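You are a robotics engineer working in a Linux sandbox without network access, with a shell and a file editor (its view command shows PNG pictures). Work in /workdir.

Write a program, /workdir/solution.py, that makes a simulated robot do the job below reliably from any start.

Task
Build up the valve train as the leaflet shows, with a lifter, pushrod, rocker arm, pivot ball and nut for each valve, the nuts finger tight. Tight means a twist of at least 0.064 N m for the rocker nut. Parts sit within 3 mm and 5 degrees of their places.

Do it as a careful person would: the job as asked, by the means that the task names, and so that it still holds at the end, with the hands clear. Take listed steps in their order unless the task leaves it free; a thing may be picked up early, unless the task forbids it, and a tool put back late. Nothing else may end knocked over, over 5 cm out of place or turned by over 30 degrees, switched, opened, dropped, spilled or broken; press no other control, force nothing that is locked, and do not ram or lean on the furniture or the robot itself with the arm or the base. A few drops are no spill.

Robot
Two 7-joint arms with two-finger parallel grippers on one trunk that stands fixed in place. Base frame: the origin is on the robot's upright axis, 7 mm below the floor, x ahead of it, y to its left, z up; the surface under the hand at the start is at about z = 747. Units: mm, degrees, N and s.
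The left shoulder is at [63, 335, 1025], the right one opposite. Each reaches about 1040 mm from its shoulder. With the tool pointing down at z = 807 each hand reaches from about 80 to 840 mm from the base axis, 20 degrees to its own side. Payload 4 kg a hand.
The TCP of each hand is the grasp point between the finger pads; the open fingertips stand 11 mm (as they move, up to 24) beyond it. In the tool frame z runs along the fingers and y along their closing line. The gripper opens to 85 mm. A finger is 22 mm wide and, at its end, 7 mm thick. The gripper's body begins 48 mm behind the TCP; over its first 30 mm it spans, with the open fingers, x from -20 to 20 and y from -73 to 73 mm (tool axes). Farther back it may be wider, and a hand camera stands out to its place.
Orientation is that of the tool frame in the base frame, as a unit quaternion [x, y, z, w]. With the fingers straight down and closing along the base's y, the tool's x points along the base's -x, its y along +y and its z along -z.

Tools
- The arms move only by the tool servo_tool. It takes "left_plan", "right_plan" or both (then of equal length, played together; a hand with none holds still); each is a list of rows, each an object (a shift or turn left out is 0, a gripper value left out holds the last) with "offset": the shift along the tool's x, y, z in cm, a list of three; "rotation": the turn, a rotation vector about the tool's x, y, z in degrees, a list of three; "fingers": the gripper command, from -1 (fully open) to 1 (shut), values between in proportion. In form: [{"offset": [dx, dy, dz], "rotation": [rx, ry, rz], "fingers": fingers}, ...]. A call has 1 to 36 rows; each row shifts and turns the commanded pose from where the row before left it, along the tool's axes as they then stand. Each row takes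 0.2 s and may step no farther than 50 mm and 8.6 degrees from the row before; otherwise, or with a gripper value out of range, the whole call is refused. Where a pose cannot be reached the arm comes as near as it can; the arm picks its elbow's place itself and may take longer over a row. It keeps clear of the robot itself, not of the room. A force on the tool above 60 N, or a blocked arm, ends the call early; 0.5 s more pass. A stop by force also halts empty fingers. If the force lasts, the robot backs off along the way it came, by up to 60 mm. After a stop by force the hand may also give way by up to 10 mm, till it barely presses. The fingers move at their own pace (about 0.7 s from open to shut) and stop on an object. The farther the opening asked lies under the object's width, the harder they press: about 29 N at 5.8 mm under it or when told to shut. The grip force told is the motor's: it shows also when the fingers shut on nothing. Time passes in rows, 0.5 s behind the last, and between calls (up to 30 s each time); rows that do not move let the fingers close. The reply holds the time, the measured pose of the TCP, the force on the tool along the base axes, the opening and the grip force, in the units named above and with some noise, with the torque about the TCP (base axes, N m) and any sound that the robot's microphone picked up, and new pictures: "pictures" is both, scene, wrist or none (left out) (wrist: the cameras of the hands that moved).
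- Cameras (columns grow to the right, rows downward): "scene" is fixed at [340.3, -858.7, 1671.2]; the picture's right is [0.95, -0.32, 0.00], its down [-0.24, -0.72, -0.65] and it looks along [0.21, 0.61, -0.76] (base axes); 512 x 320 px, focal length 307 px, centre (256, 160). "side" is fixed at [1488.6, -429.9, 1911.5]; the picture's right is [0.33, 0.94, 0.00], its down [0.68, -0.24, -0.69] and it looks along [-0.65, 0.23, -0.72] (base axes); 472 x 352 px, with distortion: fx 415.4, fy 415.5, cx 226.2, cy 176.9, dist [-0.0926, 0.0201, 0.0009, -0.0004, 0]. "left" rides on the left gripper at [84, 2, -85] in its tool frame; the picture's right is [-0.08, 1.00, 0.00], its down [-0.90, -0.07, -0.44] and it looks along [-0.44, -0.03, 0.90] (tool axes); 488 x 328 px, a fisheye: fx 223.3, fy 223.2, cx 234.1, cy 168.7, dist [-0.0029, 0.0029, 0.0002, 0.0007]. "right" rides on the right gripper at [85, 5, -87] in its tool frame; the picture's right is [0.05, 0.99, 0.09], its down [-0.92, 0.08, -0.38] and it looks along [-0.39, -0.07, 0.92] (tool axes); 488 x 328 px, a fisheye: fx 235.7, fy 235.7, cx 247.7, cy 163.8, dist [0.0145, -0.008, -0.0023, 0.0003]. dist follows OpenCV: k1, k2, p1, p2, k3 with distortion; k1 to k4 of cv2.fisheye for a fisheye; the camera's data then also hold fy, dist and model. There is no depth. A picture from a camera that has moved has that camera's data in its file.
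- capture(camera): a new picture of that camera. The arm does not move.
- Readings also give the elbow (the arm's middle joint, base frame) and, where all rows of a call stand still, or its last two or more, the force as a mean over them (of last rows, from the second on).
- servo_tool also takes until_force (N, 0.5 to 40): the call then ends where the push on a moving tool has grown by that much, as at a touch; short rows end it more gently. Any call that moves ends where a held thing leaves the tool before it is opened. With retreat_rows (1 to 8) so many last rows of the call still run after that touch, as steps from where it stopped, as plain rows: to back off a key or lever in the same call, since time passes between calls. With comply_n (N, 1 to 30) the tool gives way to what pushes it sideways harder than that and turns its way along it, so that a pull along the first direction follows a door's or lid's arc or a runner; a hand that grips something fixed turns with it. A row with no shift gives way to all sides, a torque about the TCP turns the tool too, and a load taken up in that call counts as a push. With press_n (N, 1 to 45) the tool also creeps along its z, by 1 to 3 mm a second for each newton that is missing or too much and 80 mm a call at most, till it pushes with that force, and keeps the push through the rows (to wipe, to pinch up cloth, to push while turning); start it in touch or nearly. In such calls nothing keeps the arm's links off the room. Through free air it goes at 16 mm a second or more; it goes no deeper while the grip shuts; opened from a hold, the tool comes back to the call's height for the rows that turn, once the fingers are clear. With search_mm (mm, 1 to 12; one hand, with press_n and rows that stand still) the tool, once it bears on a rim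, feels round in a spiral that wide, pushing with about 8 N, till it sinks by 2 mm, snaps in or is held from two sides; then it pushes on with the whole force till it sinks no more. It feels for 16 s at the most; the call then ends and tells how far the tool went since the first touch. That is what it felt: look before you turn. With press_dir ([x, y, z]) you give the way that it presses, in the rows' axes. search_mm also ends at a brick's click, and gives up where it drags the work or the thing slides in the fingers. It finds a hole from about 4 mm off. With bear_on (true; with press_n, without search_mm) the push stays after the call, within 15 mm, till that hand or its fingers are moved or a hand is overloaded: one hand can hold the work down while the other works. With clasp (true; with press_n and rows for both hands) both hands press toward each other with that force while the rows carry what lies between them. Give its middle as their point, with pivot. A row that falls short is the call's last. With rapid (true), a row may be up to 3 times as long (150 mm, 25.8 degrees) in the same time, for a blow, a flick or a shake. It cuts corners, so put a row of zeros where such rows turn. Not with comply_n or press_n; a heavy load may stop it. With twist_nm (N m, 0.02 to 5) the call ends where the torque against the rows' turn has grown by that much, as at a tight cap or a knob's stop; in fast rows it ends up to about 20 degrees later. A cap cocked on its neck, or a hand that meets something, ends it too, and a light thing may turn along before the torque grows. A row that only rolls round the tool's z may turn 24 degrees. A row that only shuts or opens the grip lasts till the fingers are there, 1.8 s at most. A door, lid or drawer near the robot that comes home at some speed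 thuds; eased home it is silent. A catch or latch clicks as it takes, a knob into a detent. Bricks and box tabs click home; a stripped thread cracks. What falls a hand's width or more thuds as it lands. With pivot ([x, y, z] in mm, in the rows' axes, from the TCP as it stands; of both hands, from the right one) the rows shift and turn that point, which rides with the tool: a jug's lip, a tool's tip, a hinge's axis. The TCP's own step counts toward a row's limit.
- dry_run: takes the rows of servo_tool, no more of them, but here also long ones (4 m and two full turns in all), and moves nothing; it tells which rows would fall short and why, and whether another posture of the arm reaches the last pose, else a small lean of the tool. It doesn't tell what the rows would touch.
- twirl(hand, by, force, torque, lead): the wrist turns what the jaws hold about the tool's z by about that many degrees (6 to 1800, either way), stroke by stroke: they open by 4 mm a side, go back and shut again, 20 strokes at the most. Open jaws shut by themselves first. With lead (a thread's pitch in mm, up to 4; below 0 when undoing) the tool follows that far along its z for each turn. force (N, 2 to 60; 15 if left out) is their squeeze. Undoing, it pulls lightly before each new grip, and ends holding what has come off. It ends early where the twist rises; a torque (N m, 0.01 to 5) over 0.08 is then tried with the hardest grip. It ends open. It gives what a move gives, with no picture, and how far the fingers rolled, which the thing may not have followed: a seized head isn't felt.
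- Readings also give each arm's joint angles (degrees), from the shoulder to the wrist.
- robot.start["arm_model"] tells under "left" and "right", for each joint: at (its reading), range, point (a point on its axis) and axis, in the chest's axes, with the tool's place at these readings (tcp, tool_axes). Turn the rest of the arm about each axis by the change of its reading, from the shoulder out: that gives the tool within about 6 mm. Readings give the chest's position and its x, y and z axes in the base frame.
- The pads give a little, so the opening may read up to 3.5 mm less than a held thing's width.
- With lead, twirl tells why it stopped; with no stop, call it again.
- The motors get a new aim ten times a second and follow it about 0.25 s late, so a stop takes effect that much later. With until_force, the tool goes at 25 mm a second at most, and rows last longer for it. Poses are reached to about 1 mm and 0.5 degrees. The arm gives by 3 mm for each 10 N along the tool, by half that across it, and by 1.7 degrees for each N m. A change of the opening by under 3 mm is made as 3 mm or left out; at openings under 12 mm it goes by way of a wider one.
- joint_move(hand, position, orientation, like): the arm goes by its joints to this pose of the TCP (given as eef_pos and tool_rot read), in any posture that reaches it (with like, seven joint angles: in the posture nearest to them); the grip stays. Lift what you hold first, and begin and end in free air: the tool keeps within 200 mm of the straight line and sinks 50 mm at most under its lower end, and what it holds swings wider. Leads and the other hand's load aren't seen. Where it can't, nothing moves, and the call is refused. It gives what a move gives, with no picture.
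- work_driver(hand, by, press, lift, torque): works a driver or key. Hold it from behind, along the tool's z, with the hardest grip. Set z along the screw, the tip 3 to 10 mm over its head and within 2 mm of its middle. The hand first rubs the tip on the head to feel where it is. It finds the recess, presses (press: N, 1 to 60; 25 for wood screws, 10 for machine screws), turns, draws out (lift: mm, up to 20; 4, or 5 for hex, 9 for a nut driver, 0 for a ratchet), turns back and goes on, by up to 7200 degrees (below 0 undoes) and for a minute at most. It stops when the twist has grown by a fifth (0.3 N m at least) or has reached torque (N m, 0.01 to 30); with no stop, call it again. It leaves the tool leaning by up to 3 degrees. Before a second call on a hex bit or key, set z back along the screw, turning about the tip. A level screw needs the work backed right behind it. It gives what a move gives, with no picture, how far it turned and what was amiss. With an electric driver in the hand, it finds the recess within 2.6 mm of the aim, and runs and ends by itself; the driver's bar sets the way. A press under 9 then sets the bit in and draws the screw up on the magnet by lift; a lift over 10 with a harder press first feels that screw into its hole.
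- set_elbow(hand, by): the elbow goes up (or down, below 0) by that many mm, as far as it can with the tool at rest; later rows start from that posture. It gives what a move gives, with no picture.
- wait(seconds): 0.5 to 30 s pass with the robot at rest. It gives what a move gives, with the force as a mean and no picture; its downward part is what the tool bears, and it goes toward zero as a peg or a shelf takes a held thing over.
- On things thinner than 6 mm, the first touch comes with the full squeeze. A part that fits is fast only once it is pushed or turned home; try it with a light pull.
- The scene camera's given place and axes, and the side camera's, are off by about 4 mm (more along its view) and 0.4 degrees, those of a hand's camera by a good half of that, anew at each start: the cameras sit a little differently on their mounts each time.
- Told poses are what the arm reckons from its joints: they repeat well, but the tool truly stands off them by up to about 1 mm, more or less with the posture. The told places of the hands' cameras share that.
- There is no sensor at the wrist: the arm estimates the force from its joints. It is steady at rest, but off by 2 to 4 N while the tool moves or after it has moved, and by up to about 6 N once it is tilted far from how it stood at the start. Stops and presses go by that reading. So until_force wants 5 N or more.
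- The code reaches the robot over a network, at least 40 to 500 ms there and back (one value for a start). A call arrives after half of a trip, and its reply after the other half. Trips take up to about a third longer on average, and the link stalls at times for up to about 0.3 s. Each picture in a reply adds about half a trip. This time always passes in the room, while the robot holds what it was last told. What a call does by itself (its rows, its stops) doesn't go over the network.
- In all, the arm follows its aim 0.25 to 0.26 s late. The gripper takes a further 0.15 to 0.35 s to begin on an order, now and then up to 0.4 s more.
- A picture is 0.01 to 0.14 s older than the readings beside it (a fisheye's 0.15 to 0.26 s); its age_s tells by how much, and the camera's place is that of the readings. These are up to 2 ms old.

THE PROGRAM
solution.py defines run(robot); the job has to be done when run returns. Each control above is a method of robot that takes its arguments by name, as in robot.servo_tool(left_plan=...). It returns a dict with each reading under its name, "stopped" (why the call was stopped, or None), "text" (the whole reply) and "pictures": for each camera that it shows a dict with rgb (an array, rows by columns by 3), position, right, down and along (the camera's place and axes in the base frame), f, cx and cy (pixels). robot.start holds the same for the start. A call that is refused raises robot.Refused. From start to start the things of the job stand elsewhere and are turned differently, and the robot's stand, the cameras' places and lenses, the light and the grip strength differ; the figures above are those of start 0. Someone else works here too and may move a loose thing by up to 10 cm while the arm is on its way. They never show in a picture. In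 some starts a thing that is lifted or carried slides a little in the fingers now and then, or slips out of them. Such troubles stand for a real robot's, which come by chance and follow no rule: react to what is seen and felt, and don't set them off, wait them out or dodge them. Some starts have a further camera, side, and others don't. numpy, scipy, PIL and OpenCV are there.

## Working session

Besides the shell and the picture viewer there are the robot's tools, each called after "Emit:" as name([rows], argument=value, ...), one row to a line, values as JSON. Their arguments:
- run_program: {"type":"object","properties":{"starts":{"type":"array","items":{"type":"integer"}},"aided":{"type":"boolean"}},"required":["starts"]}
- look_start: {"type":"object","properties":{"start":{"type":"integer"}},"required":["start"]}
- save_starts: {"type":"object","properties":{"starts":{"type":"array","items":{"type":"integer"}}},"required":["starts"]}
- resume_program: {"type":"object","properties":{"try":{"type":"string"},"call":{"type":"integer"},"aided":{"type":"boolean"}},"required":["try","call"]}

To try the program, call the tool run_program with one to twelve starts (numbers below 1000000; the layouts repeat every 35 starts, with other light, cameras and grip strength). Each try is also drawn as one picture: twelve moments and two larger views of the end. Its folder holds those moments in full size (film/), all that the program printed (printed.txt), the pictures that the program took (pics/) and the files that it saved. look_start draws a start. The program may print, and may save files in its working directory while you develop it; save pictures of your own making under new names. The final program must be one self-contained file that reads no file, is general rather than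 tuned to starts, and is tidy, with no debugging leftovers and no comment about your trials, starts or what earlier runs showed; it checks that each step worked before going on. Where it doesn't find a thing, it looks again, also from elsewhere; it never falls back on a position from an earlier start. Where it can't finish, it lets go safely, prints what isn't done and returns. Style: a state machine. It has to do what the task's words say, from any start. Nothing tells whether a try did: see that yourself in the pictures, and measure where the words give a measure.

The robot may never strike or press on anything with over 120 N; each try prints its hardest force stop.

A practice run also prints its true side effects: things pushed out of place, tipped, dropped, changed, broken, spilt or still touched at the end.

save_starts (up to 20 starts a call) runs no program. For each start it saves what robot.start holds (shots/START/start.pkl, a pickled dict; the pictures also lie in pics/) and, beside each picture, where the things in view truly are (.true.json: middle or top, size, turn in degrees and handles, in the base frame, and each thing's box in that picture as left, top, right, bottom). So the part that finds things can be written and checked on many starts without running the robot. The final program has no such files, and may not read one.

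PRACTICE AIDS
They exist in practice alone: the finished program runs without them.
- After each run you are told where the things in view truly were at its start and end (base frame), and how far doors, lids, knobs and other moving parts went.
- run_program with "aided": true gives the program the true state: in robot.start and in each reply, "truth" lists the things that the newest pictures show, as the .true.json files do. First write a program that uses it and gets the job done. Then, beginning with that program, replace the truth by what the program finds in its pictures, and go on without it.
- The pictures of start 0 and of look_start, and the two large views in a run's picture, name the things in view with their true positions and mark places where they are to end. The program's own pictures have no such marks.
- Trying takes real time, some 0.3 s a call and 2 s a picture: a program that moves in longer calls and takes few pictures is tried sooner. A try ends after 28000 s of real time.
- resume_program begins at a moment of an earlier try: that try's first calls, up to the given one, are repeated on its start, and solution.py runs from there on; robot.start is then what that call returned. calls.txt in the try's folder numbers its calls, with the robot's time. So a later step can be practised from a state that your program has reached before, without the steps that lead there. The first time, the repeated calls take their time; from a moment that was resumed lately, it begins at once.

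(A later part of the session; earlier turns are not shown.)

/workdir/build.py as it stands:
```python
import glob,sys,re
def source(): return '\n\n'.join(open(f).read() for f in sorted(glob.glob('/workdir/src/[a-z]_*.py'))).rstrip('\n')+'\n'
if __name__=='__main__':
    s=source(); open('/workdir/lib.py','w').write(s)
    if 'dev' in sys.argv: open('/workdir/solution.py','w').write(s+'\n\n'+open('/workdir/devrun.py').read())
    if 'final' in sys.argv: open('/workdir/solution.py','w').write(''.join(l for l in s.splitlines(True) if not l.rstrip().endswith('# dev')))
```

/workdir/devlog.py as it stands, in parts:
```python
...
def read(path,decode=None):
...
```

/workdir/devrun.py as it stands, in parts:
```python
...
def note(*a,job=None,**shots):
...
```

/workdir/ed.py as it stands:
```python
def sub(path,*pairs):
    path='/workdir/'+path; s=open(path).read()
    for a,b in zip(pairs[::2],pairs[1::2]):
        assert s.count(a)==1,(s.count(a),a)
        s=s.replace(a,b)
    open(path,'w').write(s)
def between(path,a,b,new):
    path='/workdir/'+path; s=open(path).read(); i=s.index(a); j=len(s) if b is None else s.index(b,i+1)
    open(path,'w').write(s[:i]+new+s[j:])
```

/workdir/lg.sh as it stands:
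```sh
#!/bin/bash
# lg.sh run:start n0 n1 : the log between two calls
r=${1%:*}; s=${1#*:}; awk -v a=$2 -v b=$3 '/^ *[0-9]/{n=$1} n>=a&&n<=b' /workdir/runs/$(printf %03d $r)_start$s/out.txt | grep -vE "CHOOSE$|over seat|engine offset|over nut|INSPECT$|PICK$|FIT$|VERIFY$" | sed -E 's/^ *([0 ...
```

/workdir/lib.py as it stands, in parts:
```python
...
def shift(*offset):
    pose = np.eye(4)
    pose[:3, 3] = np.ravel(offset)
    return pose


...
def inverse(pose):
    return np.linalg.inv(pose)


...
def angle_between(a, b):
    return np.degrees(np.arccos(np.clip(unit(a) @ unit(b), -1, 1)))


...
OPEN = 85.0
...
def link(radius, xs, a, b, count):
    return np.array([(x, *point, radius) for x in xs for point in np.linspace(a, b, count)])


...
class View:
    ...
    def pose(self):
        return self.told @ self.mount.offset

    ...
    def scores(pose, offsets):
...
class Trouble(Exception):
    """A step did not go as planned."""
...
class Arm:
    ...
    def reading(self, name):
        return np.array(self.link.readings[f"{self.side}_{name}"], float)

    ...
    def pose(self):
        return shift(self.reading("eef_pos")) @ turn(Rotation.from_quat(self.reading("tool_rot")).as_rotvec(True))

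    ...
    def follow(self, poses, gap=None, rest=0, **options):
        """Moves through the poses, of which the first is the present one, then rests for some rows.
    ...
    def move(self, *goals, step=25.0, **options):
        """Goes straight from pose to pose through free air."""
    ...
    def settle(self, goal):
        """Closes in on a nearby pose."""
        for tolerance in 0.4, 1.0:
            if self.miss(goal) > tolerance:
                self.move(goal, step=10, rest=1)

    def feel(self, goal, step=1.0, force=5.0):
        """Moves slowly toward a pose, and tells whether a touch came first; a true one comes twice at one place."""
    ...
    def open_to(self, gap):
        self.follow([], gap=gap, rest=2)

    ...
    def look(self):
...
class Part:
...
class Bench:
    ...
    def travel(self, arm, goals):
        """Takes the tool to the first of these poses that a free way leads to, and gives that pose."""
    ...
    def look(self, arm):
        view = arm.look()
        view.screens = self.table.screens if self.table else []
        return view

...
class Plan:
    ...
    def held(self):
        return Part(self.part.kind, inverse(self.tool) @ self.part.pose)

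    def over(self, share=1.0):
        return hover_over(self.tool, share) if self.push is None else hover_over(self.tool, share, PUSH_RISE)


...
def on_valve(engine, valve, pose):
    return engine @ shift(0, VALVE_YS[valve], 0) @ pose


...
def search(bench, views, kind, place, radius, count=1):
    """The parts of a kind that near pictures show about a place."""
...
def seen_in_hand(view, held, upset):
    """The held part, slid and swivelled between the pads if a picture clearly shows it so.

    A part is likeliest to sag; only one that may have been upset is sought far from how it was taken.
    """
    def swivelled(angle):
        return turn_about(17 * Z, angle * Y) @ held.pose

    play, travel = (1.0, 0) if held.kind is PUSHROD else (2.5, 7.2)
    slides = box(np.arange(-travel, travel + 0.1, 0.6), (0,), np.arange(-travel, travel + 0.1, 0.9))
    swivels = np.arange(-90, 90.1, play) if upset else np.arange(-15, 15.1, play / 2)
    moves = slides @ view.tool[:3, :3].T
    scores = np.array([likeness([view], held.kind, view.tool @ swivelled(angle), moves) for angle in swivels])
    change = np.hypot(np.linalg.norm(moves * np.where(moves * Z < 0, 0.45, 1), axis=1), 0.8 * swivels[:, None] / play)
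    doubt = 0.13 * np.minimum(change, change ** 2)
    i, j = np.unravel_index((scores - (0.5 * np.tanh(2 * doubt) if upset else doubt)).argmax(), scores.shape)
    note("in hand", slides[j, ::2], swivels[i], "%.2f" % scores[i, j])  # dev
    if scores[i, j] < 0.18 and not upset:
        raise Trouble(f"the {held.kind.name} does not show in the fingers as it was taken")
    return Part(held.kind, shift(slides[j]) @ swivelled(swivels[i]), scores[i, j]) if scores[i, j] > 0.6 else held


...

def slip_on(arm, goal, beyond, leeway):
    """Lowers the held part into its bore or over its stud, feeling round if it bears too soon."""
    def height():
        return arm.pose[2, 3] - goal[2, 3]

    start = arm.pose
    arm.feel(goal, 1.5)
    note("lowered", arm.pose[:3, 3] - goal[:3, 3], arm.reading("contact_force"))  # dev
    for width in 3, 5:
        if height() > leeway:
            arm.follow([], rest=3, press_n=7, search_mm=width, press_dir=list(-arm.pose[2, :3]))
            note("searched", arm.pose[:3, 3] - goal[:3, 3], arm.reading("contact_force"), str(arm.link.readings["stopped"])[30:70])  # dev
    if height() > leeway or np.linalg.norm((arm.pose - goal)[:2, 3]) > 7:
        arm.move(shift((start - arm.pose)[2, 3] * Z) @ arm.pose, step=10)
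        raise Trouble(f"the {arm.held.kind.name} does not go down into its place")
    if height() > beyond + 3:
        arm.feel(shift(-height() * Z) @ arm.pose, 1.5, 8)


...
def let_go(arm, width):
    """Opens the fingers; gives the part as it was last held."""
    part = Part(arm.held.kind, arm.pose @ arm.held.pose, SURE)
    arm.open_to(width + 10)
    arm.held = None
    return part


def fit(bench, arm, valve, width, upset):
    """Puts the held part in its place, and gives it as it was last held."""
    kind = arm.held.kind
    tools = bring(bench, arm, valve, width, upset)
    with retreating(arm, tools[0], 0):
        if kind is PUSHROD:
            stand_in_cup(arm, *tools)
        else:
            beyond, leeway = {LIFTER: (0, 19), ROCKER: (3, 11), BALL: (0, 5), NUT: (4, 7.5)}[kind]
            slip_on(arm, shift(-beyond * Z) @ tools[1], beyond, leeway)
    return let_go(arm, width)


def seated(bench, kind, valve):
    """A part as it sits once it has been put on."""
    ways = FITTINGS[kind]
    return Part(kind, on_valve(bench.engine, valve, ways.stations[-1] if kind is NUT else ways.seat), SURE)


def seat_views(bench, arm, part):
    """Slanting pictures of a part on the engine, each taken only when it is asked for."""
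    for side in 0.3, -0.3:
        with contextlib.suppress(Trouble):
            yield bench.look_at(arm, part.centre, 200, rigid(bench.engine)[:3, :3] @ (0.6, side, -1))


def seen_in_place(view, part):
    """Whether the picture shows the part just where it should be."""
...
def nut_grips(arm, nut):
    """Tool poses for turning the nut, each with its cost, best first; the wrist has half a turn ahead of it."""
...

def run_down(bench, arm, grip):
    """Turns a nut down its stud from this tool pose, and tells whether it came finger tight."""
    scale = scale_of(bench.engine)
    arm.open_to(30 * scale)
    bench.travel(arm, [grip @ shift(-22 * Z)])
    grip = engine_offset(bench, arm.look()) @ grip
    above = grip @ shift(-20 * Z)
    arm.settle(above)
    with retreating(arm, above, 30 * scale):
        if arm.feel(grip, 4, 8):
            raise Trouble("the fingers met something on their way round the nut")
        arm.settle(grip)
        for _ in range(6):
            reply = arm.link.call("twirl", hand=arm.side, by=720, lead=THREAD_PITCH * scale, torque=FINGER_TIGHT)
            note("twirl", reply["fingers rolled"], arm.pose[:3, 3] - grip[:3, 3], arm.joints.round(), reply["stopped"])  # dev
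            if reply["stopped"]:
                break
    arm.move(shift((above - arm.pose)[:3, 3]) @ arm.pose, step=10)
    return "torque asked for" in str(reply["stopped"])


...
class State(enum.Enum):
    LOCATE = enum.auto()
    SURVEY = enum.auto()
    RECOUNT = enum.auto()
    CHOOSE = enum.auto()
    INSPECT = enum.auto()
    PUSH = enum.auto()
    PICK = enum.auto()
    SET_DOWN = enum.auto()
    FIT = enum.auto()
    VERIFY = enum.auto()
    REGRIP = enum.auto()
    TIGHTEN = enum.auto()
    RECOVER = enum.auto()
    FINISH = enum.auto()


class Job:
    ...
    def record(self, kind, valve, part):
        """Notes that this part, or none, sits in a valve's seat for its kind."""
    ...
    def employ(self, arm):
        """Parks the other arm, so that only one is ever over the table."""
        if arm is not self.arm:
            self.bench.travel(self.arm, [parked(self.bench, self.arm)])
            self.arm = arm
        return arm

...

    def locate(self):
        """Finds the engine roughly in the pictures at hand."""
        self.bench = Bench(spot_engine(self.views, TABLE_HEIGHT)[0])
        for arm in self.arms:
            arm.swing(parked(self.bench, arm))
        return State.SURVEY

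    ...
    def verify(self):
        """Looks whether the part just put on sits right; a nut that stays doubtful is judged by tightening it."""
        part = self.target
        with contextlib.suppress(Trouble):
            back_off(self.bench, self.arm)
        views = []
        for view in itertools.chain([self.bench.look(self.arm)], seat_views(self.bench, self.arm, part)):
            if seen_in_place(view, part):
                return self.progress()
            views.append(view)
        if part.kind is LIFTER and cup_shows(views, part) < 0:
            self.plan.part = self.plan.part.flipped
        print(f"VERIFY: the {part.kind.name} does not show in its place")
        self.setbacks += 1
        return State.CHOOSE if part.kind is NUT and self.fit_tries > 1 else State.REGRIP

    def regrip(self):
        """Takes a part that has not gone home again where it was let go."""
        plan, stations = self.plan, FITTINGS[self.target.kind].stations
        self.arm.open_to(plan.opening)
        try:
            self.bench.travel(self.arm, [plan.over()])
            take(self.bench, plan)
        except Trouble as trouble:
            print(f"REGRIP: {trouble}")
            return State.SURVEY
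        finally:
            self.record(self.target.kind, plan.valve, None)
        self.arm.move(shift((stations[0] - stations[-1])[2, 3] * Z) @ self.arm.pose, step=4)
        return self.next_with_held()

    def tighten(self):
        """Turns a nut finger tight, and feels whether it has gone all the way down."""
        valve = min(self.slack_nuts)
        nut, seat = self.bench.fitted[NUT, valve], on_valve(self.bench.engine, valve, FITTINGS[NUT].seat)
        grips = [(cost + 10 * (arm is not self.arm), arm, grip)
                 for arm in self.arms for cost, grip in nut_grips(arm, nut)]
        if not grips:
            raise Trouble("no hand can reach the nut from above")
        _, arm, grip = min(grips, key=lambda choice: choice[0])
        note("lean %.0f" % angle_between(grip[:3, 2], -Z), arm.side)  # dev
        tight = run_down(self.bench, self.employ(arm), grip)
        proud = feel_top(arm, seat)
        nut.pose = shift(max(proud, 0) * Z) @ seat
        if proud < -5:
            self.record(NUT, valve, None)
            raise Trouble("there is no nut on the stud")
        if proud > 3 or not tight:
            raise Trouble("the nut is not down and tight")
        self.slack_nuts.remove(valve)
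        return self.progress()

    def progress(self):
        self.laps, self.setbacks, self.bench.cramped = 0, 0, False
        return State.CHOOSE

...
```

```bash
cd /workdir && cat src/h_bench.py && sed -n 1,138p src/f_parts.py
```

```text
# ---------------------------------------------------------------------------- free room

TRAVEL_MARGIN, EDGE_MARGIN = 16.0, 170.0
UNSURVEYED = Shape([box((-2000, 2000), (-2000, 2000), (0, 260))])
TRUNK = Shape([box((-50, 170), (-460, 460), (650, 760)), post(0, 0, 45, (760, 2000)),
               post(60, 330, 60, (760, 1090)), post(60, -330, 60, (760, 1090))])


class Bench:
    """What is known of the work and of the things about it."""

    def __init__(self, engine):
        self.engine = engine
        self.table = None
        self.loose, self.hunches, self.fitted = [], [], {}
        self.fingerprints = []
        self.cramped = False

    @property
    def table_z(self):
        return self.engine[2, 3]

    @property
    def berth(self):
        """The room that a swing of the arm has to leave."""
        return TRAVEL_MARGIN - (7 if self.cramped else 3)

    def solids(self):
        fixtures = self.table.screens if self.table else [(UNSURVEYED, self.engine)]
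        parts = [*self.loose, *self.fitted.values()]
        return fixtures + [(part.kind.shape, part.pose) for part in parts]

    def unfitted(self, parts):
        """The best of these parts that take up neither one another's room nor that of a fitted part."""
        return sift(part for part in parts if not any(map(part.overlaps, self.fitted.values())))

    def room(self, centres, radii):
        """The free room about each ball, exact up to the travel margin; when cramped, with less berth for clutter."""
        room, reach = centres[:, 2] - self.table_z, radii + TRAVEL_MARGIN
        low, high = centres.min(0) - reach.max(), centres.max(0) + reach.max()
        for shape, pose in [(TRUNK, np.eye(4)), *self.solids()] + ([self.table.clutter] if self.table else []):
            corners = apply(pose, box(*zip(shape.low, shape.high)))
            if (corners.min(0) < high).all() and (corners.max(0) > low).all():
                near = np.maximum(corners.min(0) - centres, centres - corners.max(0)).max(1) < reach
                spare = 8 * (self.cramped and isinstance(shape, Relief))
                room[near] = np.minimum(room[near], distance_from(shape, pose, centres[near], reach[near]) + spare)
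        return np.minimum(room - radii, TRAVEL_MARGIN)

    def clearance(self, arm, poses, hand):
        """For each tool pose, the least room left about the hand's balls and the forearm."""
        poses = np.reshape(poses, (-1, 4, 4))
        if len(poses) > 500:
            return np.concatenate([self.clearance(arm, half, hand) for half in np.array_split(poses, 2)])
        elbow, wrist, _ = arm.postures(poses)
        forearm = wrist[:, None] + np.linspace(0.15, 1, 6)[:, None] * (elbow - wrist)[:, None]
        centres = np.concatenate([hand[:, :3] @ poses[:, :3, :3].swapaxes(1, 2) + poses[:, None, :3, 3], forearm], 1)
        radii = np.tile(np.concatenate([hand[:, 3], np.full(6, 55.0)]), len(poses))
        return self.room(centres.reshape(-1, 3), radii).reshape(len(poses), -1).min(1)

    def drop(self, tool, gap):
        """How far the fingertips stand above the ground."""
        tips = apply(tool, box((-11, 0, 11), (-gap / 2 - 6.5, -gap / 2, gap / 2, gap / 2 + 6.5), (tip_reach(gap),)))
        return (tips - self.table.ground(tips))[:, 2].min()

    def leaves(self, margin, arm, poses, hand, all_or_none=False):
        """Whether each tool pose leaves this margin; the bulky end of the hand is tried first."""
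        free = np.ones(len(poses), bool)
        for piece in np.array_split(hand[::-1], min(1 + len(poses) // 12, 6)):
            if free.any() and (free.all() or not all_or_none):
                free[free] = self.clearance(arm, poses[free], piece) > margin
        return free

    def can_glide(self, arm, start, goal, hand, margin):
        poses = glide(start, goal, 10, 4)
        return arm.can_glide(poses) and self.clearance(arm, poses, hand).min() >= margin

    def climb(self, arm, pose, level, hand):
        """The corners of a free way from a tool pose to open air at a level; None if there is none."""
        outward = unit(self.engine[:3, 0]) * np.sign(apply(inverse(self.engine), pose[:3, 3])[0])
        for porch in pose, pose @ shift(-40 * Z), pose @ shift(-90 * Z), shift(60 * outward) @ pose:
            top = arm.drawn_in(shift(0, 0, level - porch[2, 3]) @ porch) if level > porch[2, 3] else porch
            at_pose, at_porch, at_top = self.clearance(arm, [pose, porch, top], hand) - 1
            if (at_top > self.berth and self.can_glide(arm, pose, porch, hand, min(at_pose, 4))
                    and self.can_glide(arm, porch, top, hand, min(at_porch, 8))):
                return [pose, porch, top]
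        return None

    def can_swing(self, arm, joints, hand, margin):
        return all(self.leaves(margin, arm, arm.sweep(a, b), hand, all_or_none=True).all()
                   for a, b in zip(joints, joints[1:]))

    def within_edges(self, poses):
        """How far within the table's edges each pose lies."""
        top, placing = self.table.top
        return scale_of(placing) * (top.high - np.abs(apply(inverse(placing), poses[:, :3, 3])))[:, :2].min(1)

    def keeps_over_table(self, arm, joints):
        """Whether a swing carries the held part hardly nearer to the table's edge than it is at either end."""
        poses = np.concatenate([arm.sweep(a, b) for a, b in zip(joints, joints[1:])])
        within = self.within_edges(poses @ arm.held.pose)
        return within.min() > min(within[0], within[-1], EDGE_MARGIN) - 25

    def route(self, arm, goal, winding=False):
        """A low free way to a tool pose, as the poses on its way up, across and down; None if there is none."""
        start, hand = arm.pose, arm.hand
        margin = min(*self.clearance(arm, [start, goal], hand) - 1, 8)
        if arm.miss(goal) < 60 and self.can_glide(arm, start, goal, hand, margin):
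            return [goal], [], []
        ends, lowest = [(None, None)], min(start[2, 3], goal[2, 3])
        near_levels = lowest + np.arange(0, 90, 10 if arm.held else 30)
        for level in *near_levels, *np.arange(lowest + 90, self.table_z + 600, 30):
            ends.append([self.climb(arm, pose, level, hand) or lower for pose, lower in zip((start, goal), ends[-1])])
            ways = [(up, down, []) for up, down in ends[-1:] if up and down]
            if level > max(start[2, 3], goal[2, 3]) + 30:
                ways += [(up, down, vias) for up, down in ends[-3:-2] if up and down
                         for vias in arm.detours(up[-1], down[-1])]
            for up, down, vias in ways:
                joints = arm.postures([up[-1], *vias, down[-1]])[2]
                fitting_way = winding or not arm.held or self.keeps_over_table(arm, joints)
                if fitting_way and self.can_swing(arm, joints, hand, self.berth):
                    return up[1:], [*vias, down[-1]], down[-2::-1]
        up, down = (way or [pose] for way, pose in zip(ends[-1], (start, goal)))
        across = winding and self.wander(arm, up[-1], down[-1], hand)
        return (up[1:], across, down[-2::-1]) if across else None

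    def wander(self, arm, start, goal, hand):
        """The poses of a winding way by the joints, grown at random from both its ends; None if none is found."""
        def free(*stretch):
            room = self.clearance(arm, arm.tool_poses(np.array(stretch)), hand).min()
            return room > 3 and self.can_swing(arm, stretch, hand, min(room - 1, self.berth))

        random, trees = np.random.default_rng(0), [[[joints]] for joints in arm.postures([start, goal])[2]]
        for tree in trees * 150:
            spread = random.uniform(0.2, 1.2) * np.array([12, 12, 0, 18, 18, 18, 35])
            pose = arm.tool_poses(random.normal(tree[random.integers(len(tree))][-1:], spread))
            if arm.strain(pose)[0] > 0.95 or self.clearance(arm, pose, hand)[0] < self.berth:
                continue
            joints, ways = arm.postures(pose)[2][0], []
            for branches in trees:
                nearest = min(branches, key=lambda branch: np.linalg.norm(branch[-1] - joints))
                if free(nearest[-1], joints):
                    ways.append([*nearest, joints])
                    branches.append(ways[-1])
            if len(ways) == 2:
                return list(arm.tool_poses(np.array(ways[0][1:] + ways[1][-2::-1])))
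        return None

    def travel(self, arm, goals):
        """Takes the tool to the first of these poses that a free way leads to, and gives that pose."""
        rounds = enumerate(itertools.tee(itertools.islice(goals, 5)))
        for winding, goal in ((winding, goal) for winding, choices in rounds for goal in choices):
            if way := self.route(arm, goal, winding):
                up, across, down = way
                arm.move(*up)
                for pose in across:
                    plain = arm.postures([arm.pose, pose])[2]
                    if not (self.can_swing(arm, [arm.joints, plain[1]], arm.hand, 6) and arm.swing(pose)):
                        arm.move(*arm.sweep(*arm.postures([arm.pose, pose])[2])[2:-1:2], pose)
                arm.move(*down)
                return goal
        raise NoWay(f"no free way for the {arm.side} hand")

    def vantages(self, arm, target, distance, sight, facing):
        """Tool poses from which the hand camera sees the target about along the line of sight, best first."""
        lens = inverse(arm.camera @ turn(8 * X))
        leans = [(0, 0), *itertools.product((10, 20, 30, 42), range(0, 360, 30))]
        poses, costs = [], []
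        for (tilt, around), farther in itertools.product(leans, (0, 50, 110)):
            eye = frame(target, Y, sight) @ turn(tilt * bearing(around)) @ shift(0, 0, -distance - farther)
            aims = apply(inverse(self.engine), np.vstack([polygon(*target, 10, 4), eye[:3, 3]]))
            cameras = eye @ spins(18)
            poses.append(cameras @ lens)
            costs.append(tilt + 0.4 * farther + 100 * ENGINE_BULK.hides(aims[:-1], aims[-1]).mean()
                         - 18 * cameras[:, :3, 1] @ facing)
        poses, costs = np.concatenate(poses), np.concatenate(costs)
        strain = arm.strain(poses)
        costs += 8 * strain + 0.05 * np.abs(arm.postures(poses)[2][:, 6] - arm.joints[6])
        for i in np.argsort(costs):
            if strain[i] < 0.9 and self.clearance(arm, poses[i], arm.hand)[0] >= TRAVEL_MARGIN - 1:
                yield poses[i]

    def look(self, arm):
        view = arm.look()
        view.screens = self.table.screens if self.table else []
        return view

    def look_at(self, arm, target, distance, sight=-Z, facing=0 * X):
        self.travel(arm, self.vantages(arm, target, distance, sight, facing))
        return self.look(arm)
# ---------------------------------------------------------------------------- the parts

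BLACK, STEEL, ZINC = np.eye(3)


@dataclass(eq=False)
class Kind:
    """A sort of part. Its frame lies at its middle, with z up as it sits in the engine."""
    name: str
    shape: Shape
    spots: np.ndarray
    rests: list
    clarity: float


@dataclass(eq=False)
class Part:
    kind: Kind
    pose: np.ndarray
    score: float = 0.0

    @property
    def centre(self):
        return self.pose[:3, 3]

    @property
    def upright(self):
        return angle_between(self.pose[:3, 2], Z) < 20

    @property
    def flipped(self):
        return replace(self, pose=self.pose @ turn(180 * Y))

    @property
    def bottom(self):
        return apply(self.pose, self.kind.shape.corners)[:, 2].min()

    @property
    def core(self):
        """Points well inside the part."""
        spans = [np.linspace(-0.6, 0.6, 7 if size > 20 else 3) * size for size in self.kind.shape.high]
        return apply(self.pose, box(*spans))

    @property
    def balls(self):
        """Balls (x, y, z, radius) that cover the part."""
        sizes = self.kind.shape.high
        radius = np.hypot(*np.sort(sizes)[:2])
        end = np.eye(3)[sizes.argmax()] * max(sizes.max() - 0.7 * radius, 0)
        return np.column_stack([apply(self.pose, np.linspace(-end, end, 9)), np.full(9, radius)])

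    def overlaps(self, other):
        if np.linalg.norm(self.centre - other.centre) > self.kind.shape.high.max() + other.kind.shape.high.max():
            return False
        return any(np.all(np.abs(apply(inverse(a.pose), b.core)) < a.kind.shape.high - 1, axis=1).any()
                   for a, b in ((self, other), (other, self)))


def spots(points, normals, finish):
    """Points with the finish that they show toward their normal, or to all sides if it is zero."""
    return np.hstack([np.broadcast_to(values, (len(points), 3)) for values in (points, normals, finish)])


def rests(tilt, headings, span=360):
    """A way to lie on level ground, as its turns."""
    return [turn(span * i / headings * Z) @ turn(tilt) for i in range(headings)]


def lifter_kind():
    radius, top = 10.75, 25.15
    edges = [ring(0, 0, top, radius, 20), ring(0, 0, top, 7.9, 16), flanks(0, 0, radius, (-top, top), 6),
             ring(0, 0, -top, radius, 14), ring(0, 0, -3.3, radius, 10), ring(0, 0, 3.3, radius, 10)]
    around = polygon(0, 0, 0, 1, 8)
    marks = [spots(4 * around + top * Z, Z, BLACK), spots(9.3 * around + top * Z, Z, STEEL),
             spots(6 * around - top * Z, -Z, STEEL), spots(radius * around, around, BLACK),
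             *(spots(radius * around + z * Z, around, STEEL) for z in (-14, 14))]
    return Kind("lifter", Shape([post(0, 0, radius, (-top, top), 24)], edges), np.vstack(marks),
                [rests(0 * Y, 1), rests(90 * Y, 24), rests(180 * Y, 1)], 0.55)


def pushrod_kind():
    radius, top, tube = 3.9, 70.4, (-61.3, 61.3)
    solid = np.vstack([post(0, 0, radius, (3 - top, top - 3)), post(0, 0, 1.5, (-top, top))])
    shape = Shape([solid], [flanks(0, 0, radius, tube, 7), *(ring(0, 0, z, radius, 12) for z in tube)])
    propped = [rests(tilt * Y, headings) for tilt, headings in ((78, 72), (62, 60), (45, 48), (28, 36))]
    around = polygon(0, 0, 0, 1, 6)
    marks = [spots(box((0,), (0,), range(-27, 28, 18)), 0, BLACK), spots(box((0,), (0,), (45,)), 0, BLACK),
             *(spots(3 * around + z * Z, around, STEEL if abs(z) > 62 else BLACK) for z in (-66, -65, -58, 58, 65, 66))]
    return Kind("pushrod", shape, np.vstack(marks), [rests(90 * Y, 45, 180), *propped], 0.72)


def rocker_kind():
    half, wall = 13.15, 10.85
    ridge = [(-38.8, 3.6), (-20.2, 9.1), (13.2, 9.1), (38.8, 3.6)]
    belly = [(-23.8, -1.5), (-19.2, -9.1), (8.1, -9.1), (12.7, -1.5)]
    solids = [box((-19.2, 8.1), (-half, half), (-9.1, -6.8)), box((-38.8, -22), (-half, half), (-1.5, 2)),
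              box((11, 38.8), (-half, half), (-1.5, 2)), post(-29.8, 0, 5, (2, 6), 8)]
    edges = [line((x, -wall, 2), (x, wall, 2), 3.5) for x in (-38.8, -22, 11, 38.8)]
    edges += [rectangle((-11.6, 0.5), (-5.6, 5.6), z, 4) for z in (-6.8, -9.1)]
    edges += [ring(-29.8, 0, 2.5, 5.5, 8), *(line((x, -half, -9.1), (x, half, -9.1), 3.5) for x in (-19.2, 8.1))]
    rims = []
    for side in (1, -1):
        ys = (side * wall, side * half)
        solids += [slab(ridge + [(-38.8, -1.5), (38.8, -1.5)], ys), slab(belly, ys)]
        edges.append(chain(slab(ridge, ys[1:]), 4.5))
        rims.append(chain(slab([(-38.8, -1.5), *belly, (38.8, -1.5)], ys[1:]), 6))
    marks = spots(box((-34, -26, 16, 24, 33), (-7, 7), (2,)), 0, ZINC)
    return Kind("rocker arm", Shape(solids, edges, rims), marks,
                [rests(0 * X, 36), rests(180 * X, 36), rests(90 * X, 36), rests(-90 * X, 36)], 0.52)


def ball_kind():
    top, bore = 5.55, 5.15
    profile = [(9.75, top), (9.75, 0.5), (9.6, -1.2), (9.2, -2.7), (8.55, -4.2), (7.65, -top)]
    edges = [ring(0, 0, top, 9.75, 20), ring(0, 0, top, bore, 12), ring(0, 0, -top, 7.65, 16),
             ring(0, 0, -top, bore, 12), flanks(0, 0, 9.75, (0.5, top), 2)]
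    rims = [chain([radius * out + z * Z for radius, z in profile[1:]], 3) for out in polygon(0, 0, 0, 1, 16)]
    shape = Shape([np.vstack([polygon(0, 0, z, radius, 16) for radius, z in profile])], edges, rims)
    around = polygon(0, 0, 0, 1, 8)
    marks = [spots(7.5 * around + top * Z, Z, STEEL), spots(6.4 * around - top * Z, -Z, STEEL),
             spots(9.75 * around + 2.5 * Z, around, STEEL),
             spots(9.3 * around - 1.5 * Z, unit(around - 0.4 * Z), STEEL),
             spots(top * Z - 2 * around, 0.75 * unit(around + Z), BLACK)]
    return Kind("pivot ball", shape, np.vstack(marks),
                [rests(0 * Y, 1), rests(55 * Y, 12), rests(90 * Y, 16), rests(180 * Y, 1)], 0.72)


def nut_kind():
    top = 12.2
    corners = apply(turn(30 * Z), polygon(0, 0, 0, 9.35, 6))
    edges = [line(corner - top * Z, corner + top * Z, 5) for corner in corners]
    rims = [chain(corners + z * Z, 3, closed=True) for z in (-top, top)]
    marks = [spots(0.6 * corners + z * Z, 0, BLACK) for z in (-8, 8)]
    return Kind("nut", Shape([np.vstack([corners - top * Z, corners + top * Z])], edges, rims), np.vstack(marks),
                [rests(90 * Y, 9, 180), rests(0 * Y, 3, 60)], 0.54)


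KINDS = LIFTER, PUSHROD, ROCKER, BALL, NUT = lifter_kind(), pushrod_kind(), rocker_kind(), ball_kind(), nut_kind()
```

```bash
cd /workdir && ls runs | tail -8 && cat runs/034_start72/out.txt | cut -c1-220 | tail -30; diff <(python - <<'E'
import build
s=build.source()
print(''.join(l for l in s.splitlines(True) if not l.rstrip().endswith('# dev')),end='')
E
) final_a.py && echo same
```

```text
031_start79
031_start80
031_start81
031_start82
032_start72
032_start82
033_start72
034_start72
[[-0.95, 0.21, -0.21], [0.22, 0.98, 0.0], [0.21, -0.04, -0.98]] [596.9  -9.4 943.3] 0.9332193353880691
start [596.2  -9.2 975.9] F [-0.7  0.4  1.7] gap 16.7 [(array([598., -10., 955.]), 25)]
stopped in row 3 (right hand): it sank and bears again, or is held from two sides; the commanded pose is now the measured one
searched [593.5  -8.7 968.9] F [-2.1 -0.4  0.7] gap 16.7 [(array([595.,  -9., 948.]), 24)]
push 8 True [593.5  -8.7 968.9] F [-2.3 -0.5  0.7] gap 16.7 [(array([595.,  -9., 948.]), 24)]
push 15 False [593.4  -8.7 968.8] F [-4.5 -1.8  9.8] gap 16.7 [(array([595.,  -9., 948.]), 25)]
side True [593.4  -8.8 968.9] F [-2.3 -0.6  0.8] gap 16.7 [(array([595.,  -9., 948.]), 24)]
side True [593.2  -9.  969.3] F [-2.2  0.5  0.8] gap 16.7 [(array([595.,  -9., 948.]), 24)]
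lifted [593.4  -8.7 969.9] F [-2.7 -0.4  0.6] gap 16.7 [(array([595.,  -9., 949.]), 24)]
open [593.5  -8.7 969.9] F [-2.6 -0.4  0.6] gap 27.9 [(array([595.,  -9., 948.]), 23)]
up [593.2  -8.7 994.9] F [-1.7  0.   0.1] gap 27.9 [(array([595.,  -9., 948.]), 23)]
[596.9  -9.4 967.6]
tap False [596.9  -9.  970.9] F [-1.1 -1.3  5. ] gap 0.0 [(array([597., -10., 925.]), 0)]
end [596.8  -9.1 987.8] F [-0.2 -0.4  0.3] gap 0.0 [(array([597., -10., 925.]), 0)]
same
```

```bash
cd /workdir && cat t72.py; grep -h "in hand" runs/02[6-9]_*/out.txt runs/03[0-2]_*/out.txt | awk '{print $NF}' | sort -n | awk '{a[NR]=$1} END{print NR; for(i=1;i<=60;i++) printf "%s ",a[i]; print ""}'; python t72.py nut 026 027 028 030 032 | cut -c1-200 | tail -20
```

```text
"""how a kind is put on: true tilt and offset at the last look, at release, and the end height"""
from dv import *
K={'ball':BALL,'nut':NUT}[sys.argv[1]]; rows=[]
for d in sorted(sum((glob.glob('/workdir/runs/%03d_start*'%int(a)) for a in sys.argv[2:]),[])):
    if not os.path.exists(d+'/shots.pkl'): continue
    L=devlog.read(d+'/log.pkl',0); RR=records(d); S=[r for r in RR if r['tag']=='state']
    for r in RR:
        if r['tag']=='over seat' and KINDS[r['part'][0]] is K:
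            s=[s for s in S if s['n']<=r['n']][-1]; nx=[s for s in S if s['n']>r['n']]
            if not nx or nx[0]['state']!='VERIFY': continue
            seat=on_valve(s['engine'],s['plan']['valve'],FITTINGS[K].seat)[:3,3]; sc=scale_of(s['engine']); m=nx[0]['n']
            def tr(i):
                ts=[t for t in L[i][2].get('truth',[]) if K.name in t['name'] and np.linalg.norm((t['centre']-seat)[:2])<15]
                return (np.array(ts[0]['centre']),ts[0].get('tilt',0)) if ts else (np.full(3,np.nan),np.nan)
            a,b,c=tr(r['n']),tr(m-1),tr(m)
            rows.append((d[-11:].replace('_start',':').replace('s/',''),r['n'],angle_between(r['tool'][:3,2],-Z),r['part'][2],np.linalg.norm((a[0]-r['part'][1][:3,3])[:2]),min(a[1],180-a[1]),min(b[1],180-b[1]),(b[0]-seat)[2]/sc,np.linalg.norm((b[0]-seat)[:2]),(c[0]-seat)[2]/sc))
A=np.array([r[2:] for r in rows]); print(len(A),np.isfinite(A[:,2]).sum(),'lean score err tilt0 tiltrel zrel xyrel zend'); print(np.nanpercentile(A,[1,10,50,90,99],axis=0).round(1))
bad=np.nan_to_num(A[:,2]/2+A[:,4]/6+(A[:,5]-np.nanmedian(A[:,5]))/2)
for i in np.argsort(-bad)[:8]: print(rows[i][:2],A[i].round(1))
print('score<0.6',(A[:,1]<0.6).mean())
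953
-0.03 0.05 0.10 0.10 0.11 0.12 0.17 0.21 0.21 0.23 0.25 0.28 0.29 0.30 0.33 0.33 0.33 0.33 0.35 0.35 0.37 0.38 0.39 0.40 0.40 0.41 0.42 0.42 0.42 0.42 0.42 0.43 0.43 0.43 0.43 0.43 0.43 0.44 0.44 0.44 0.44 0.45 0.45 0.45 0.45 0.45 0.46 0.46 0.46 0.46 0.47 0.47 0.47 0.47 0.47 0.47 0.48 0.48 0.48 0.48 
180 4 lean score err tilt0 tiltrel zrel xyrel zend
[[38.9  0.   0.4  0.   0.   7.4  0.4  7.4]
 [54.8  0.   0.4  0.   0.   7.8  0.5  7.8]
 [65.   0.   0.6  0.   0.   9.1  0.8  9.1]
 [70.1  0.   0.8  1.4  0.  10.3  0.9 10.3]
 [75.1  0.   0.9  1.9  0.  10.8  0.9 10.8]]
('026:38', 625) [69.7  0.   0.6  0.   0.  10.8  0.8 10.8]
('030:60', 735) [75.1  0.   0.9  0.   0.   9.   0.9  9. ]
('026:37', 1023) [69.8  0.   0.6  2.   0.   9.2  0.4  9.2]
('026:27', 593) [69.8  0.   nan  nan  nan  nan  nan  nan]
('026:28', 699) [70.  0. nan nan nan nan nan nan]
('026:28', 750) [54.8  0.   nan  nan  nan  nan  nan  nan]
('026:27', 698) [59.9  0.   nan  nan  nan  nan  nan  nan]
('026:27', 639) [65.  0. nan nan nan nan nan nan]
score<0.6 1.0
```

```bash
cd /workdir && python - <<'E'
import glob,re
rows=[]
for d in sorted(glob.glob('runs/02[6-9]_*')+glob.glob('runs/03[0-2]_*')):
    try: L=open(d+'/out.txt').read().splitlines()
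    except: continue
    kind=None
    for i,l in enumerate(L):
        m=re.search(r'inspect (lifter|pushrod|rocker arm|pivot ball|nut)',l)
        if m: kind=m.group(1)
        if 'in hand' in l:
            sc=float(l.split()[-1]); rows.append((kind,sc))
            if sc<0.26: print(d[5:],kind,l[:70],'|',[x[14:70].strip() for x in L[i+1:i+5] if 'offset' not in x and 'over seat' not in x])
import numpy as np
for k in set(r[0] for r in rows): print(k,np.percentile([r[1] for r in rows if r[0]==k],[0,1,5,25,50,75,100]).round(2))
E
grep -h -B1 -A1 searched runs/02[6-9]_*/out.txt runs/03[0-2]_*/out.txt | cut -c1-130 | head -60
```

```text
027_start41 nut  599 1522 104      in hand [-0.  0.] 0.0 0.11 | ['oes not show in the fingers as it was taken', 'RECOVER', 'FIT', 'in hand [-0.6  7.2] 37.5 0.68']
027_start41 nut  705 1935 114      in hand [-0.6  0. ] 0.0 0.25 | ['lowered [-0.1  0.2  9.8] [ 1.3  0.  -1. ]', 'searched [-1.1 -1.3  0.7] [-1.1 -1.9  0. ] it sank']
027_start46 pivot ball  593 1309 118      in hand [1.2 0. ] -1.25 0.21 | ['lowered [ 0.5 -0.1 11.4] [-0.5  0.1  2.5]', 'searched [-2.2  1.  -5.3] [-0.8 -1.7  4.2]  it sank']
027_start49 pivot ball  534 1141  87      in hand [-0.6  0. ] 0.0 0.17 | ['ball does not show in the fingers as it was taken', 'RECOVER', 'FIT', 'in hand [-0.  0.] 0.0 0.12']
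027_start49 pivot ball  538 1145  88      in hand [-0.  0.] 0.0 0.12 | ['lowered [ 0.7 -0.2 14. ] [ 0.7  0.6 -2.1]', 'searched [ 3.1 -0.6  5.9] [1.1 0.7 0.5]  it sank an']
028_start58 nut 1462 3521 252      in hand [1.8 0.9] -5.0 0.23 | ['lowered [ 0.1  0.1 11. ] [-1.2  1.9  1. ]', 'searched [ 0.5 -0.1  2.1] [-1.2  0.2  2.3]  it sank']
030_start62 pushrod 1009 2534 465      in hand [0. 0.] 0.0 0.05 | ['lifted', 'FIT', 'in hand [0. 0.] 0.0 0.10', 'od does not show in the fingers as it was taken']
030_start62 pushrod 1019 2551 466      in hand [0. 0.] 0.0 0.10 | ['od does not show in the fingers as it was taken', 'RECOVER', 'FIT', 'in hand [0. 0.] 0.0 0.10']
030_start62 pushrod 1023 2555 466      in hand [0. 0.] 0.0 0.10 | ['foot True [ 0.2 -0.8  0.3] [-1.9 -3.3  0.7]', 'VERIFY']
030_start69 pushrod  305  672  52      in hand [0. 0.] 0.0 -0.03 | ['lifted', 'FIT', 'in hand [0. 0.] -0.5 0.45']
030_start69 pivot ball  627 1386 124      in hand [-0.  0.] 0.0 0.21 | ['lowered [ 0.8 -0.2 14.2] [-0.8 -0.8  0.8]', 'searched [2.  0.4 6.7] [ 0.9 -1.   1.4]  it sank an']
pushrod [-0.03  0.1   0.46  0.59  0.66  0.76  1.  ]
nut [0.11 0.25 0.43 0.68 0.84 1.02 1.3 ]
lifter [0.6  0.62 0.69 0.78 0.85 0.92 1.59]
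pivot ball [0.12 0.21 0.35 0.67 0.89 0.99 1.11]
rocker arm [0.67 0.79 0.95 1.17 1.27 1.39 1.6 ]
 457 1049  83      lowered [-0.1  1.   8.4] [-0.1  0.7  0.6]
 458 1054  83      searched [ 1.2 -0.4 -3.1] [0.9 0.6 1.1]  it sank and bears again, or is held fro
 459 1055  83  VERIFY
--
 277  685  84      lowered [-0.8  0.6 22.3] [ 4.4 -1.  -1.9]
 278  704  84      searched [-0.4  0.4 -0.6] [ 1.  -2.8  4.6] 
 279  706  84  VERIFY
--
 706 1622 149      lowered [ 0.3  0.1 14.2] [ 0.1 -1.3  0.1]
 707 1629 149      searched [ 0.2 -0.5 -4.3] [ 0.8 -1.3  0.1]  it sank and bears again, or is held fro
 708 1630 149  VERIFY
--
 170  412  46      lowered [-0.2  0.5 23. ] [-1.3 -0.5 -0.1]
 171  417  46      searched [-0.2  0.8 -5.6] [-1.4  0.6  2. ] it sank and bears again, or is held from
 172  418  46  VERIFY
--
 206  494  76      lowered [-0.7  0.4 23.3] [-0.7  4.4 -2.6]
 207  498  76      searched [-1.1 -0.  -0.9] [-1.2  4.5 -0.5] it sank and bears again, or is held from
 208  500  76  VERIFY
--
 242  568  78      lowered [-0.4  0.1 22.5] [-0.5  2.4 -1.1]
 243  582  78      searched [ 0.2  1.1 -6. ] [ 0.6  2.4 -0.3] it sank and bears again, or is held from
 244  583  78  VERIFY
--
 235  588  54      lowered [-0.5 -0.1 22.5] [-0.7  0.  -1.9]
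 236  607  54      searched [-0.7  0.3 -4.1] [ 1.  -0.5  2. ] 
 237  609  54  VERIFY
--
 769 1648 167      lowered [ 0.4  0.2 12.5] [ 1.5 -4.4  3.8]
 770 1652 167      searched [-1.1  0.6 -4.6] [ 3.5 -4.6  4.5]  it sank and bears again, or is held fro
 771 1654 167  VERIFY
--
 911 2407 202      lowered [ 0.   0.5 11. ] [0.8 0.2 0.6]
 912 2414 202      searched [ 2.2 -0.6  3.9] [ 2.7  1.1 -0.2]  it sank and bears again, or is held fro
 913 2420 202      searched [ 1.4 -0.8  3.7] [ 2.1  0.8 -0.2]  it sank and bears again, or is held fro
FIT: the pivot ball does not go down
--
 922 2435 202      lowered [ 0.1 -0.3 10.3] [2.8 0.  1. ]
 923 2444 202      searched [2.1 0.4 3.5] [3.2 0.4 1.8]  it sank and bears again, or is held fro
 924 2451 202      searched [ 1.4 -0.2  3. ] [3.  1.3 0.1]  it sank and bears again, or is held fro
FIT: the pivot ball does not go down
--
 933 2467 202      lowered [ 0.4 -0.3  9.5] [ 1.9 -0.3  0.8]
 934 2475 202      searched [ 2.2 -0.1  2.9] [ 2.1 -1.   0.4]  it sank and bears again, or is held fro
 935 2477 202  VERIFY
--
 329  758 100      lowered [-0.4  0.1 25.1] [ 1.1 -2.   1.1]
 330  770 100      searched [-1.8  2.8  8.6] [ 0.5 -0.7  1.2]  it sank and bears again, or is held fro
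 332  774 100  VERIFY
--
 844 1958 164      lowered [-0.2  0.2 11.9] [-4.2 -4.7 -3.1]
 845 1962 164      searched [-1.8  0.2  3.1] [-4.5 -2.  -2.4] it sank and bears again, or is held from
 846 1963 164  VERIFY
--
1072 2811 240      lowered [ 0.1 -0.6 10.6] [-1.2  1.3  1.7]
1073 2818 240      searched [-0.9 -0.7  2.3] [-1.9  0.5  4.2] it sank and bears again, or is held from
1074 2819 240  VERIFY
--
 819 2020 127      lowered [ 0.2  0.  10.2] [-0.7 -1.3  2.8]
 820 2025 127      searched [-2.1  1.6  2.7] [-1.  -1.3  1.6]  it sank and bears again, or is held fro
```

```bash
cd /workdir && python - <<'E'
import glob,re,numpy as np
R={}
for d in sorted(glob.glob('runs/02[4-9]_*')+glob.glob('runs/03[0-2]_*')):
    try: L=open(d+'/out.txt').read().splitlines()
    except: continue
    kind=None
    for i,l in enumerate(L):
        m=re.search(r'inspect (lifter|pushrod|rocker arm|pivot ball|nut)',l)
        if m: kind=m.group(1)
        m=re.search(r'(lowered|searched) \[([^\]]*)\]',l)
        if m and i+1<len(L) and 'VERIFY' in L[i+1]:
            v=np.array(m.group(2).split(),float); R.setdefault((kind,m.group(1)),[]).append((v[2],np.hypot(*v[:2]),d[5:],l.split()[0],any('does not show in its' in x for x in L[i+1:i+8])))
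for k,v in R.items():
    print(k,len(v),np.percentile([x[0] for x in v],[0,2,10,50,90,98,100]).round(1),np.percentile([x[1] for x in v],[50,90,100]).round(1),[(round(x[0],1),round(x[1],1),x[2][1:3]+':'+x[2][9:],x[3]) for x in v if x[4]][:8])
E
grep -n "search" runs/031_start82/calls.txt | head; sed -n 1,3p runs/031_start82/calls.txt | cut -c1-200; cat runs/031_start82/printed.txt | cut -c1-150
```

```text
('lifter', 'lowered') 214 [-1.5 -1.2 -0.8  0.4  1.4  1.7  2.5] [0.4 0.8 1.2] [(np.float64(0.1), np.float64(1.0), '26:40', '253')]
('rocker arm', 'lowered') 215 [1.3 1.6 2.  2.8 3.8 4.4 5.8] [0.6 1.1 1.6] []
('pivot ball', 'lowered') 200 [-1.6 -1.3 -0.7  0.1  0.9  1.5  3. ] [0.4 0.8 1.1] []
('nut', 'searched') 28 [-6.7 -6.7  0.3  2.8  4.1  4.9  5.4] [ 1.6  2.7 15.4] []
('nut', 'lowered') 184 [-0.1  0.7  1.5  3.   4.6  5.2  5.4] [0.4 0.9 1.6] []
('lifter', 'searched') 14 [-6.4 -6.3 -6.1 -5.4 -0.7  6.2  8.6] [1.1 2.4 3.3] []
('pivot ball', 'searched') 16 [-8.6 -8.  -6.4 -4.6 -0.8  2.5  2.9] [ 1.5  2.8 11. ] [(np.float64(-8.6), np.float64(11.0), '27:49', '566')]
('rocker arm', 'searched') 1 [1.4 1.4 1.4 1.4 1.4 1.4 1.4] [0.6 0.6 0.6] []
1 11.0 s joint_move
2 15.2 s joint_move
3 19.5 s joint_move
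FIT: the right hand fell short: stopped (right hand): the held thing left the tool; the commanded pose is now the measured one
FIT: the right hand fell short: stopped in row 8 (right hand): the held thing left the tool; the commanded pose is now the measured one
FIT: the nut does not show in the fingers as it was taken
VERIFY: the nut does not show in its place
TIGHTEN: there is no nut on the stud
Not done: 1 x nut not put on
```

```bash
cd /workdir && python - <<'E'
from ed import *
sub('src/j_steps.py',
'''    if scores[i, j] < 0.18 and not upset:
        raise Trouble(f"the {held.kind.name} does not show in the fingers as it was taken")
    return Part(held.kind, shift(slides[j]) @ swivelled(swivels[i]), scores[i, j]) if scores[i, j] > 0.6 else held
''','''    if scores[i, j] > 0.6:
        return Part(held.kind, shift(slides[j]) @ swivelled(swivels[i]), scores[i, j])
    if change[i, j] > 4 or scores[i, j] < 0.18 and (held.kind is NUT or not upset):
        raise Trouble(f"the {held.kind.name} does not show in the fingers as it was taken")
    return held
''',
'''def slip_on(arm, goal, beyond, leeway):
''','''def guided(arm):
    """Whether the held part meets its bore or stud on either side."""
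    middle, touches = arm.pose, []
    for side in 5, -5:
        touches.append(arm.feel(middle @ shift(side * Y), 1, 6))
        note("side", touches[-1], (inverse(middle) @ arm.pose)[:3, 3])  # dev
        arm.move(middle)
    return all(touches)


def slip_on(arm, goal, beyond, leeway):
''',
'''    for width in 3, 5:
        if height() > leeway:
''','''    went_straight = height() <= leeway
    for width in 3, 5:
        if height() > leeway:
''',
'''    if height() > leeway or np.linalg.norm((arm.pose - goal)[:2, 3]) > 7:
''','''    if height() > leeway or np.linalg.norm((arm.pose - goal)[:2, 3]) > 7 or not (went_straight or guided(arm)):
''',
'''            slip_on(arm, shift(-beyond * Z) @ tools[1], beyond, leeway)
    return let_go(arm, width)
''','''            slip_on(arm, shift(-beyond * Z) @ tools[1], beyond, leeway)
    if kind is NUT:
        arm.settle(shift(1.5 * Z) @ arm.pose)  # The opening fingers must not drag the rocker arm.
    return let_go(arm, width)
''',
'''def run_down(bench, arm, grip):
''','''def tap_stud(bench, arm, grip):
    """Sets the shut fingers on the tip of the stud under this tool pose, which levels a pivot ball caught there."""
    arm.open_to(0)
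    above = bench.travel(arm, [grip @ shift(-25 * Z)])
    arm.settle(grip @ shift(-18 * Z))
    arm.feel(grip @ shift(5 * Z), 1.5, 8)
    note("tapped", arm.pose[:3, 3] - grip[:3, 3], arm.reading("contact_force"))  # dev
    arm.move(above, step=10)


def run_down(bench, arm, grip):
''')
sub('src/k_job.py',
'''    VERIFY = enum.auto()
''','''    VERIFY = enum.auto()
    TAP = enum.auto()
''',
'''    def locate(self):
''','''    def hand_over(self, nut):
        """The arm that best reaches a nut on its stud from above, and the tool's pose for turning it."""
        grips = [(cost + 10 * (arm is not self.arm), arm, grip)
                 for arm in self.arms for cost, grip in nut_grips(arm, nut)]
        if not grips:
            raise Trouble("no hand can reach the stud from above")
        _, arm, grip = min(grips, key=lambda choice: choice[0])
        note("lean %.0f" % angle_between(grip[:3, 2], -Z), arm.side)  # dev
        return self.employ(arm), grip

    def locate(self):
''',
'''        grips = [(cost + 10 * (arm is not self.arm), arm, grip)
                 for arm in self.arms for cost, grip in nut_grips(arm, nut)]
        if not grips:
            raise Trouble("no hand can reach the nut from above")
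        _, arm, grip = min(grips, key=lambda choice: choice[0])
        note("lean %.0f" % angle_between(grip[:3, 2], -Z), arm.side)  # dev
        tight = run_down(self.bench, self.employ(arm), grip)
''','''        arm, grip = self.hand_over(nut)
        tight = run_down(self.bench, arm, grip)
''',
'''        return State.CHOOSE if part.kind is NUT and self.fit_tries > 1 else State.REGRIP
''','''        if part.kind is BALL:
            return State.TAP
        return State.CHOOSE if part.kind is NUT and self.fit_tries > 1 else State.REGRIP

    def tap(self):
        """Taps a pivot ball that has not dropped down its stud, and looks again."""
        with contextlib.suppress(Trouble):
            tap_stud(self.bench, *self.hand_over(seated(self.bench, NUT, self.plan.valve)))
        self.arm.open_to(OPEN / 2)
        if any(seen_in_place(view, self.target) for view in seat_views(self.bench, self.arm, self.target)):
            return self.progress()
        return State.REGRIP
''',
'''        self.arm.open_to(plan.opening)
        try:
            self.bench.travel(self.arm, [plan.over()])
''','''        try:
            self.employ(plan.arm).open_to(plan.opening)
            self.bench.travel(self.arm, [plan.over()])
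''')
E
sed -i 's/def hand_over(/def reach_for(/; s/self.hand_over(/self.reach_for(/' src/k_job.py
python build.py dev && python -c "import solution" && awk 'length>120 && !/# dev$/' lib.py; ./lg.sh 32:72 590 625 170
```

```text
591 trouble 
591 RECOVER
597 inspect pivot ball [ 614.9 -233.6 739. ] 1.15 []
597 wide [(([ 588.1, -256.6, 735.7]), 1.1), (([ 533.8, -215.5, 743.2]), 0.38), (([ 669.1, -210.5, 743.2]), 0.37), (([ 672.5, -326. , 748.6]), 0.37)]
604 inspect pivot ball [ 588.1 -256.6 735.7] 1.10 [(([ 0.4, -0.6, 0. ]), 1.13)]
604 ends 1.15 2
604 plan r c4 p-15 r0 w18 o15 v3
607 hover [-0.1 1.1 -0. ] 0.68
612 touch -0.4 -0.4 False
614 gap 18.1 of 18.2 [ 0. -0.4 3. ]
622 in hand [-0. 0.] -1.25 0.77
624 lowered [ 0.5 -0.4 1.3] [2. 1. 1.3]
```

```bash
cd /workdir && wc -l runs/034_start72/calls.txt runs/033_start72/calls.txt; head -3 runs/034_start72/calls.txt; tail -3 runs/034_start72/calls.txt; ls runs/034_start72; ls runs/034_start72/pics | head -3;  python - <<'E'
import devlog
L=devlog.read('/workdir/runs/034_start72/log.pkl',0)
print(len(L))
for e in L[599:604]: print(e[0],e[2].get('time_s'))
E
grep -n -B1 -A1 -E "^(59[0-9]|60[0-9]) " runs/031_start72/calls.txt | head -0; cat runs/031_start72/printed.txt | cut -c1-120
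```

```text
  630 runs/034_start72/calls.txt
  603 runs/033_start72/calls.txt
 1233 total
1 6.5 s joint_move
2 10.9 s joint_move
3 15.6 s joint_move
628 1302.3 s servo_tool
629 1303.7 s servo_tool
630 1304.7 s servo_tool
calls.txt
film
film.png
log.pkl
out.txt
pics
printed.txt
shots.pkl
solution.py
657_right.json
657_right.png
659_right.json
631
joint_move 1269.1
servo_tool 1270.0
servo_tool 1256.8
servo_tool 1265.2
servo_tool 1266.3
VERIFY: the pivot ball does not show in its place
FIT: the pivot ball has turned in the fingers
VERIFY: the pivot ball does not show in its place
REGRIP: the fingers stand 0 mm apart on a part 18 mm wide
Not done: 1 x pivot ball not put on
Not done: 4 x nut not put on
```

```bash
cd /workdir && cat > x1.py <<'E'
arm=job.arm=job.arms[0]; C=np.array([597,-9,945.])
def show(tag):
    v=arm.look(); print(tag,arm.pose[:3,3],'F',arm.reading('contact_force'),'gap',arm.gap,[(np.array(t['centre']),t.get('tilt')) for t in job.link.readings.get('truth',[]) if 'ball' in t['name'] and np.linalg.norm(t['centre']-C)<40])
show('start')
r=arm.follow([], rest=3, press_n=7, search_mm=3, press_dir=list(-arm.pose[2, :3])); print(r['stopped']); show('searched')
print(guided(arm)); show('guided')
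arm.held=Part(BALL,inverse(arm.pose)@on_valve(job.bench.engine,3,shift(0,0,230)))
part=let_go(arm,18)
job.bench.loose=[p for p in job.bench.loose if p.kind is not BALL]
job.plan=replace(job.plan,arm=arm,valve=3,part=part,tool=arm.pose,opening=round(arm.gap))
job.target=seated(job.bench,BALL,3); job.record(BALL,3,job.target)
s=job.verify(); print(s); show('verified')
if s is State.TAP: print(job.tap()); show('tapped')
E
cat resume.txt
```

```text
032_start72 600 x1.py
```

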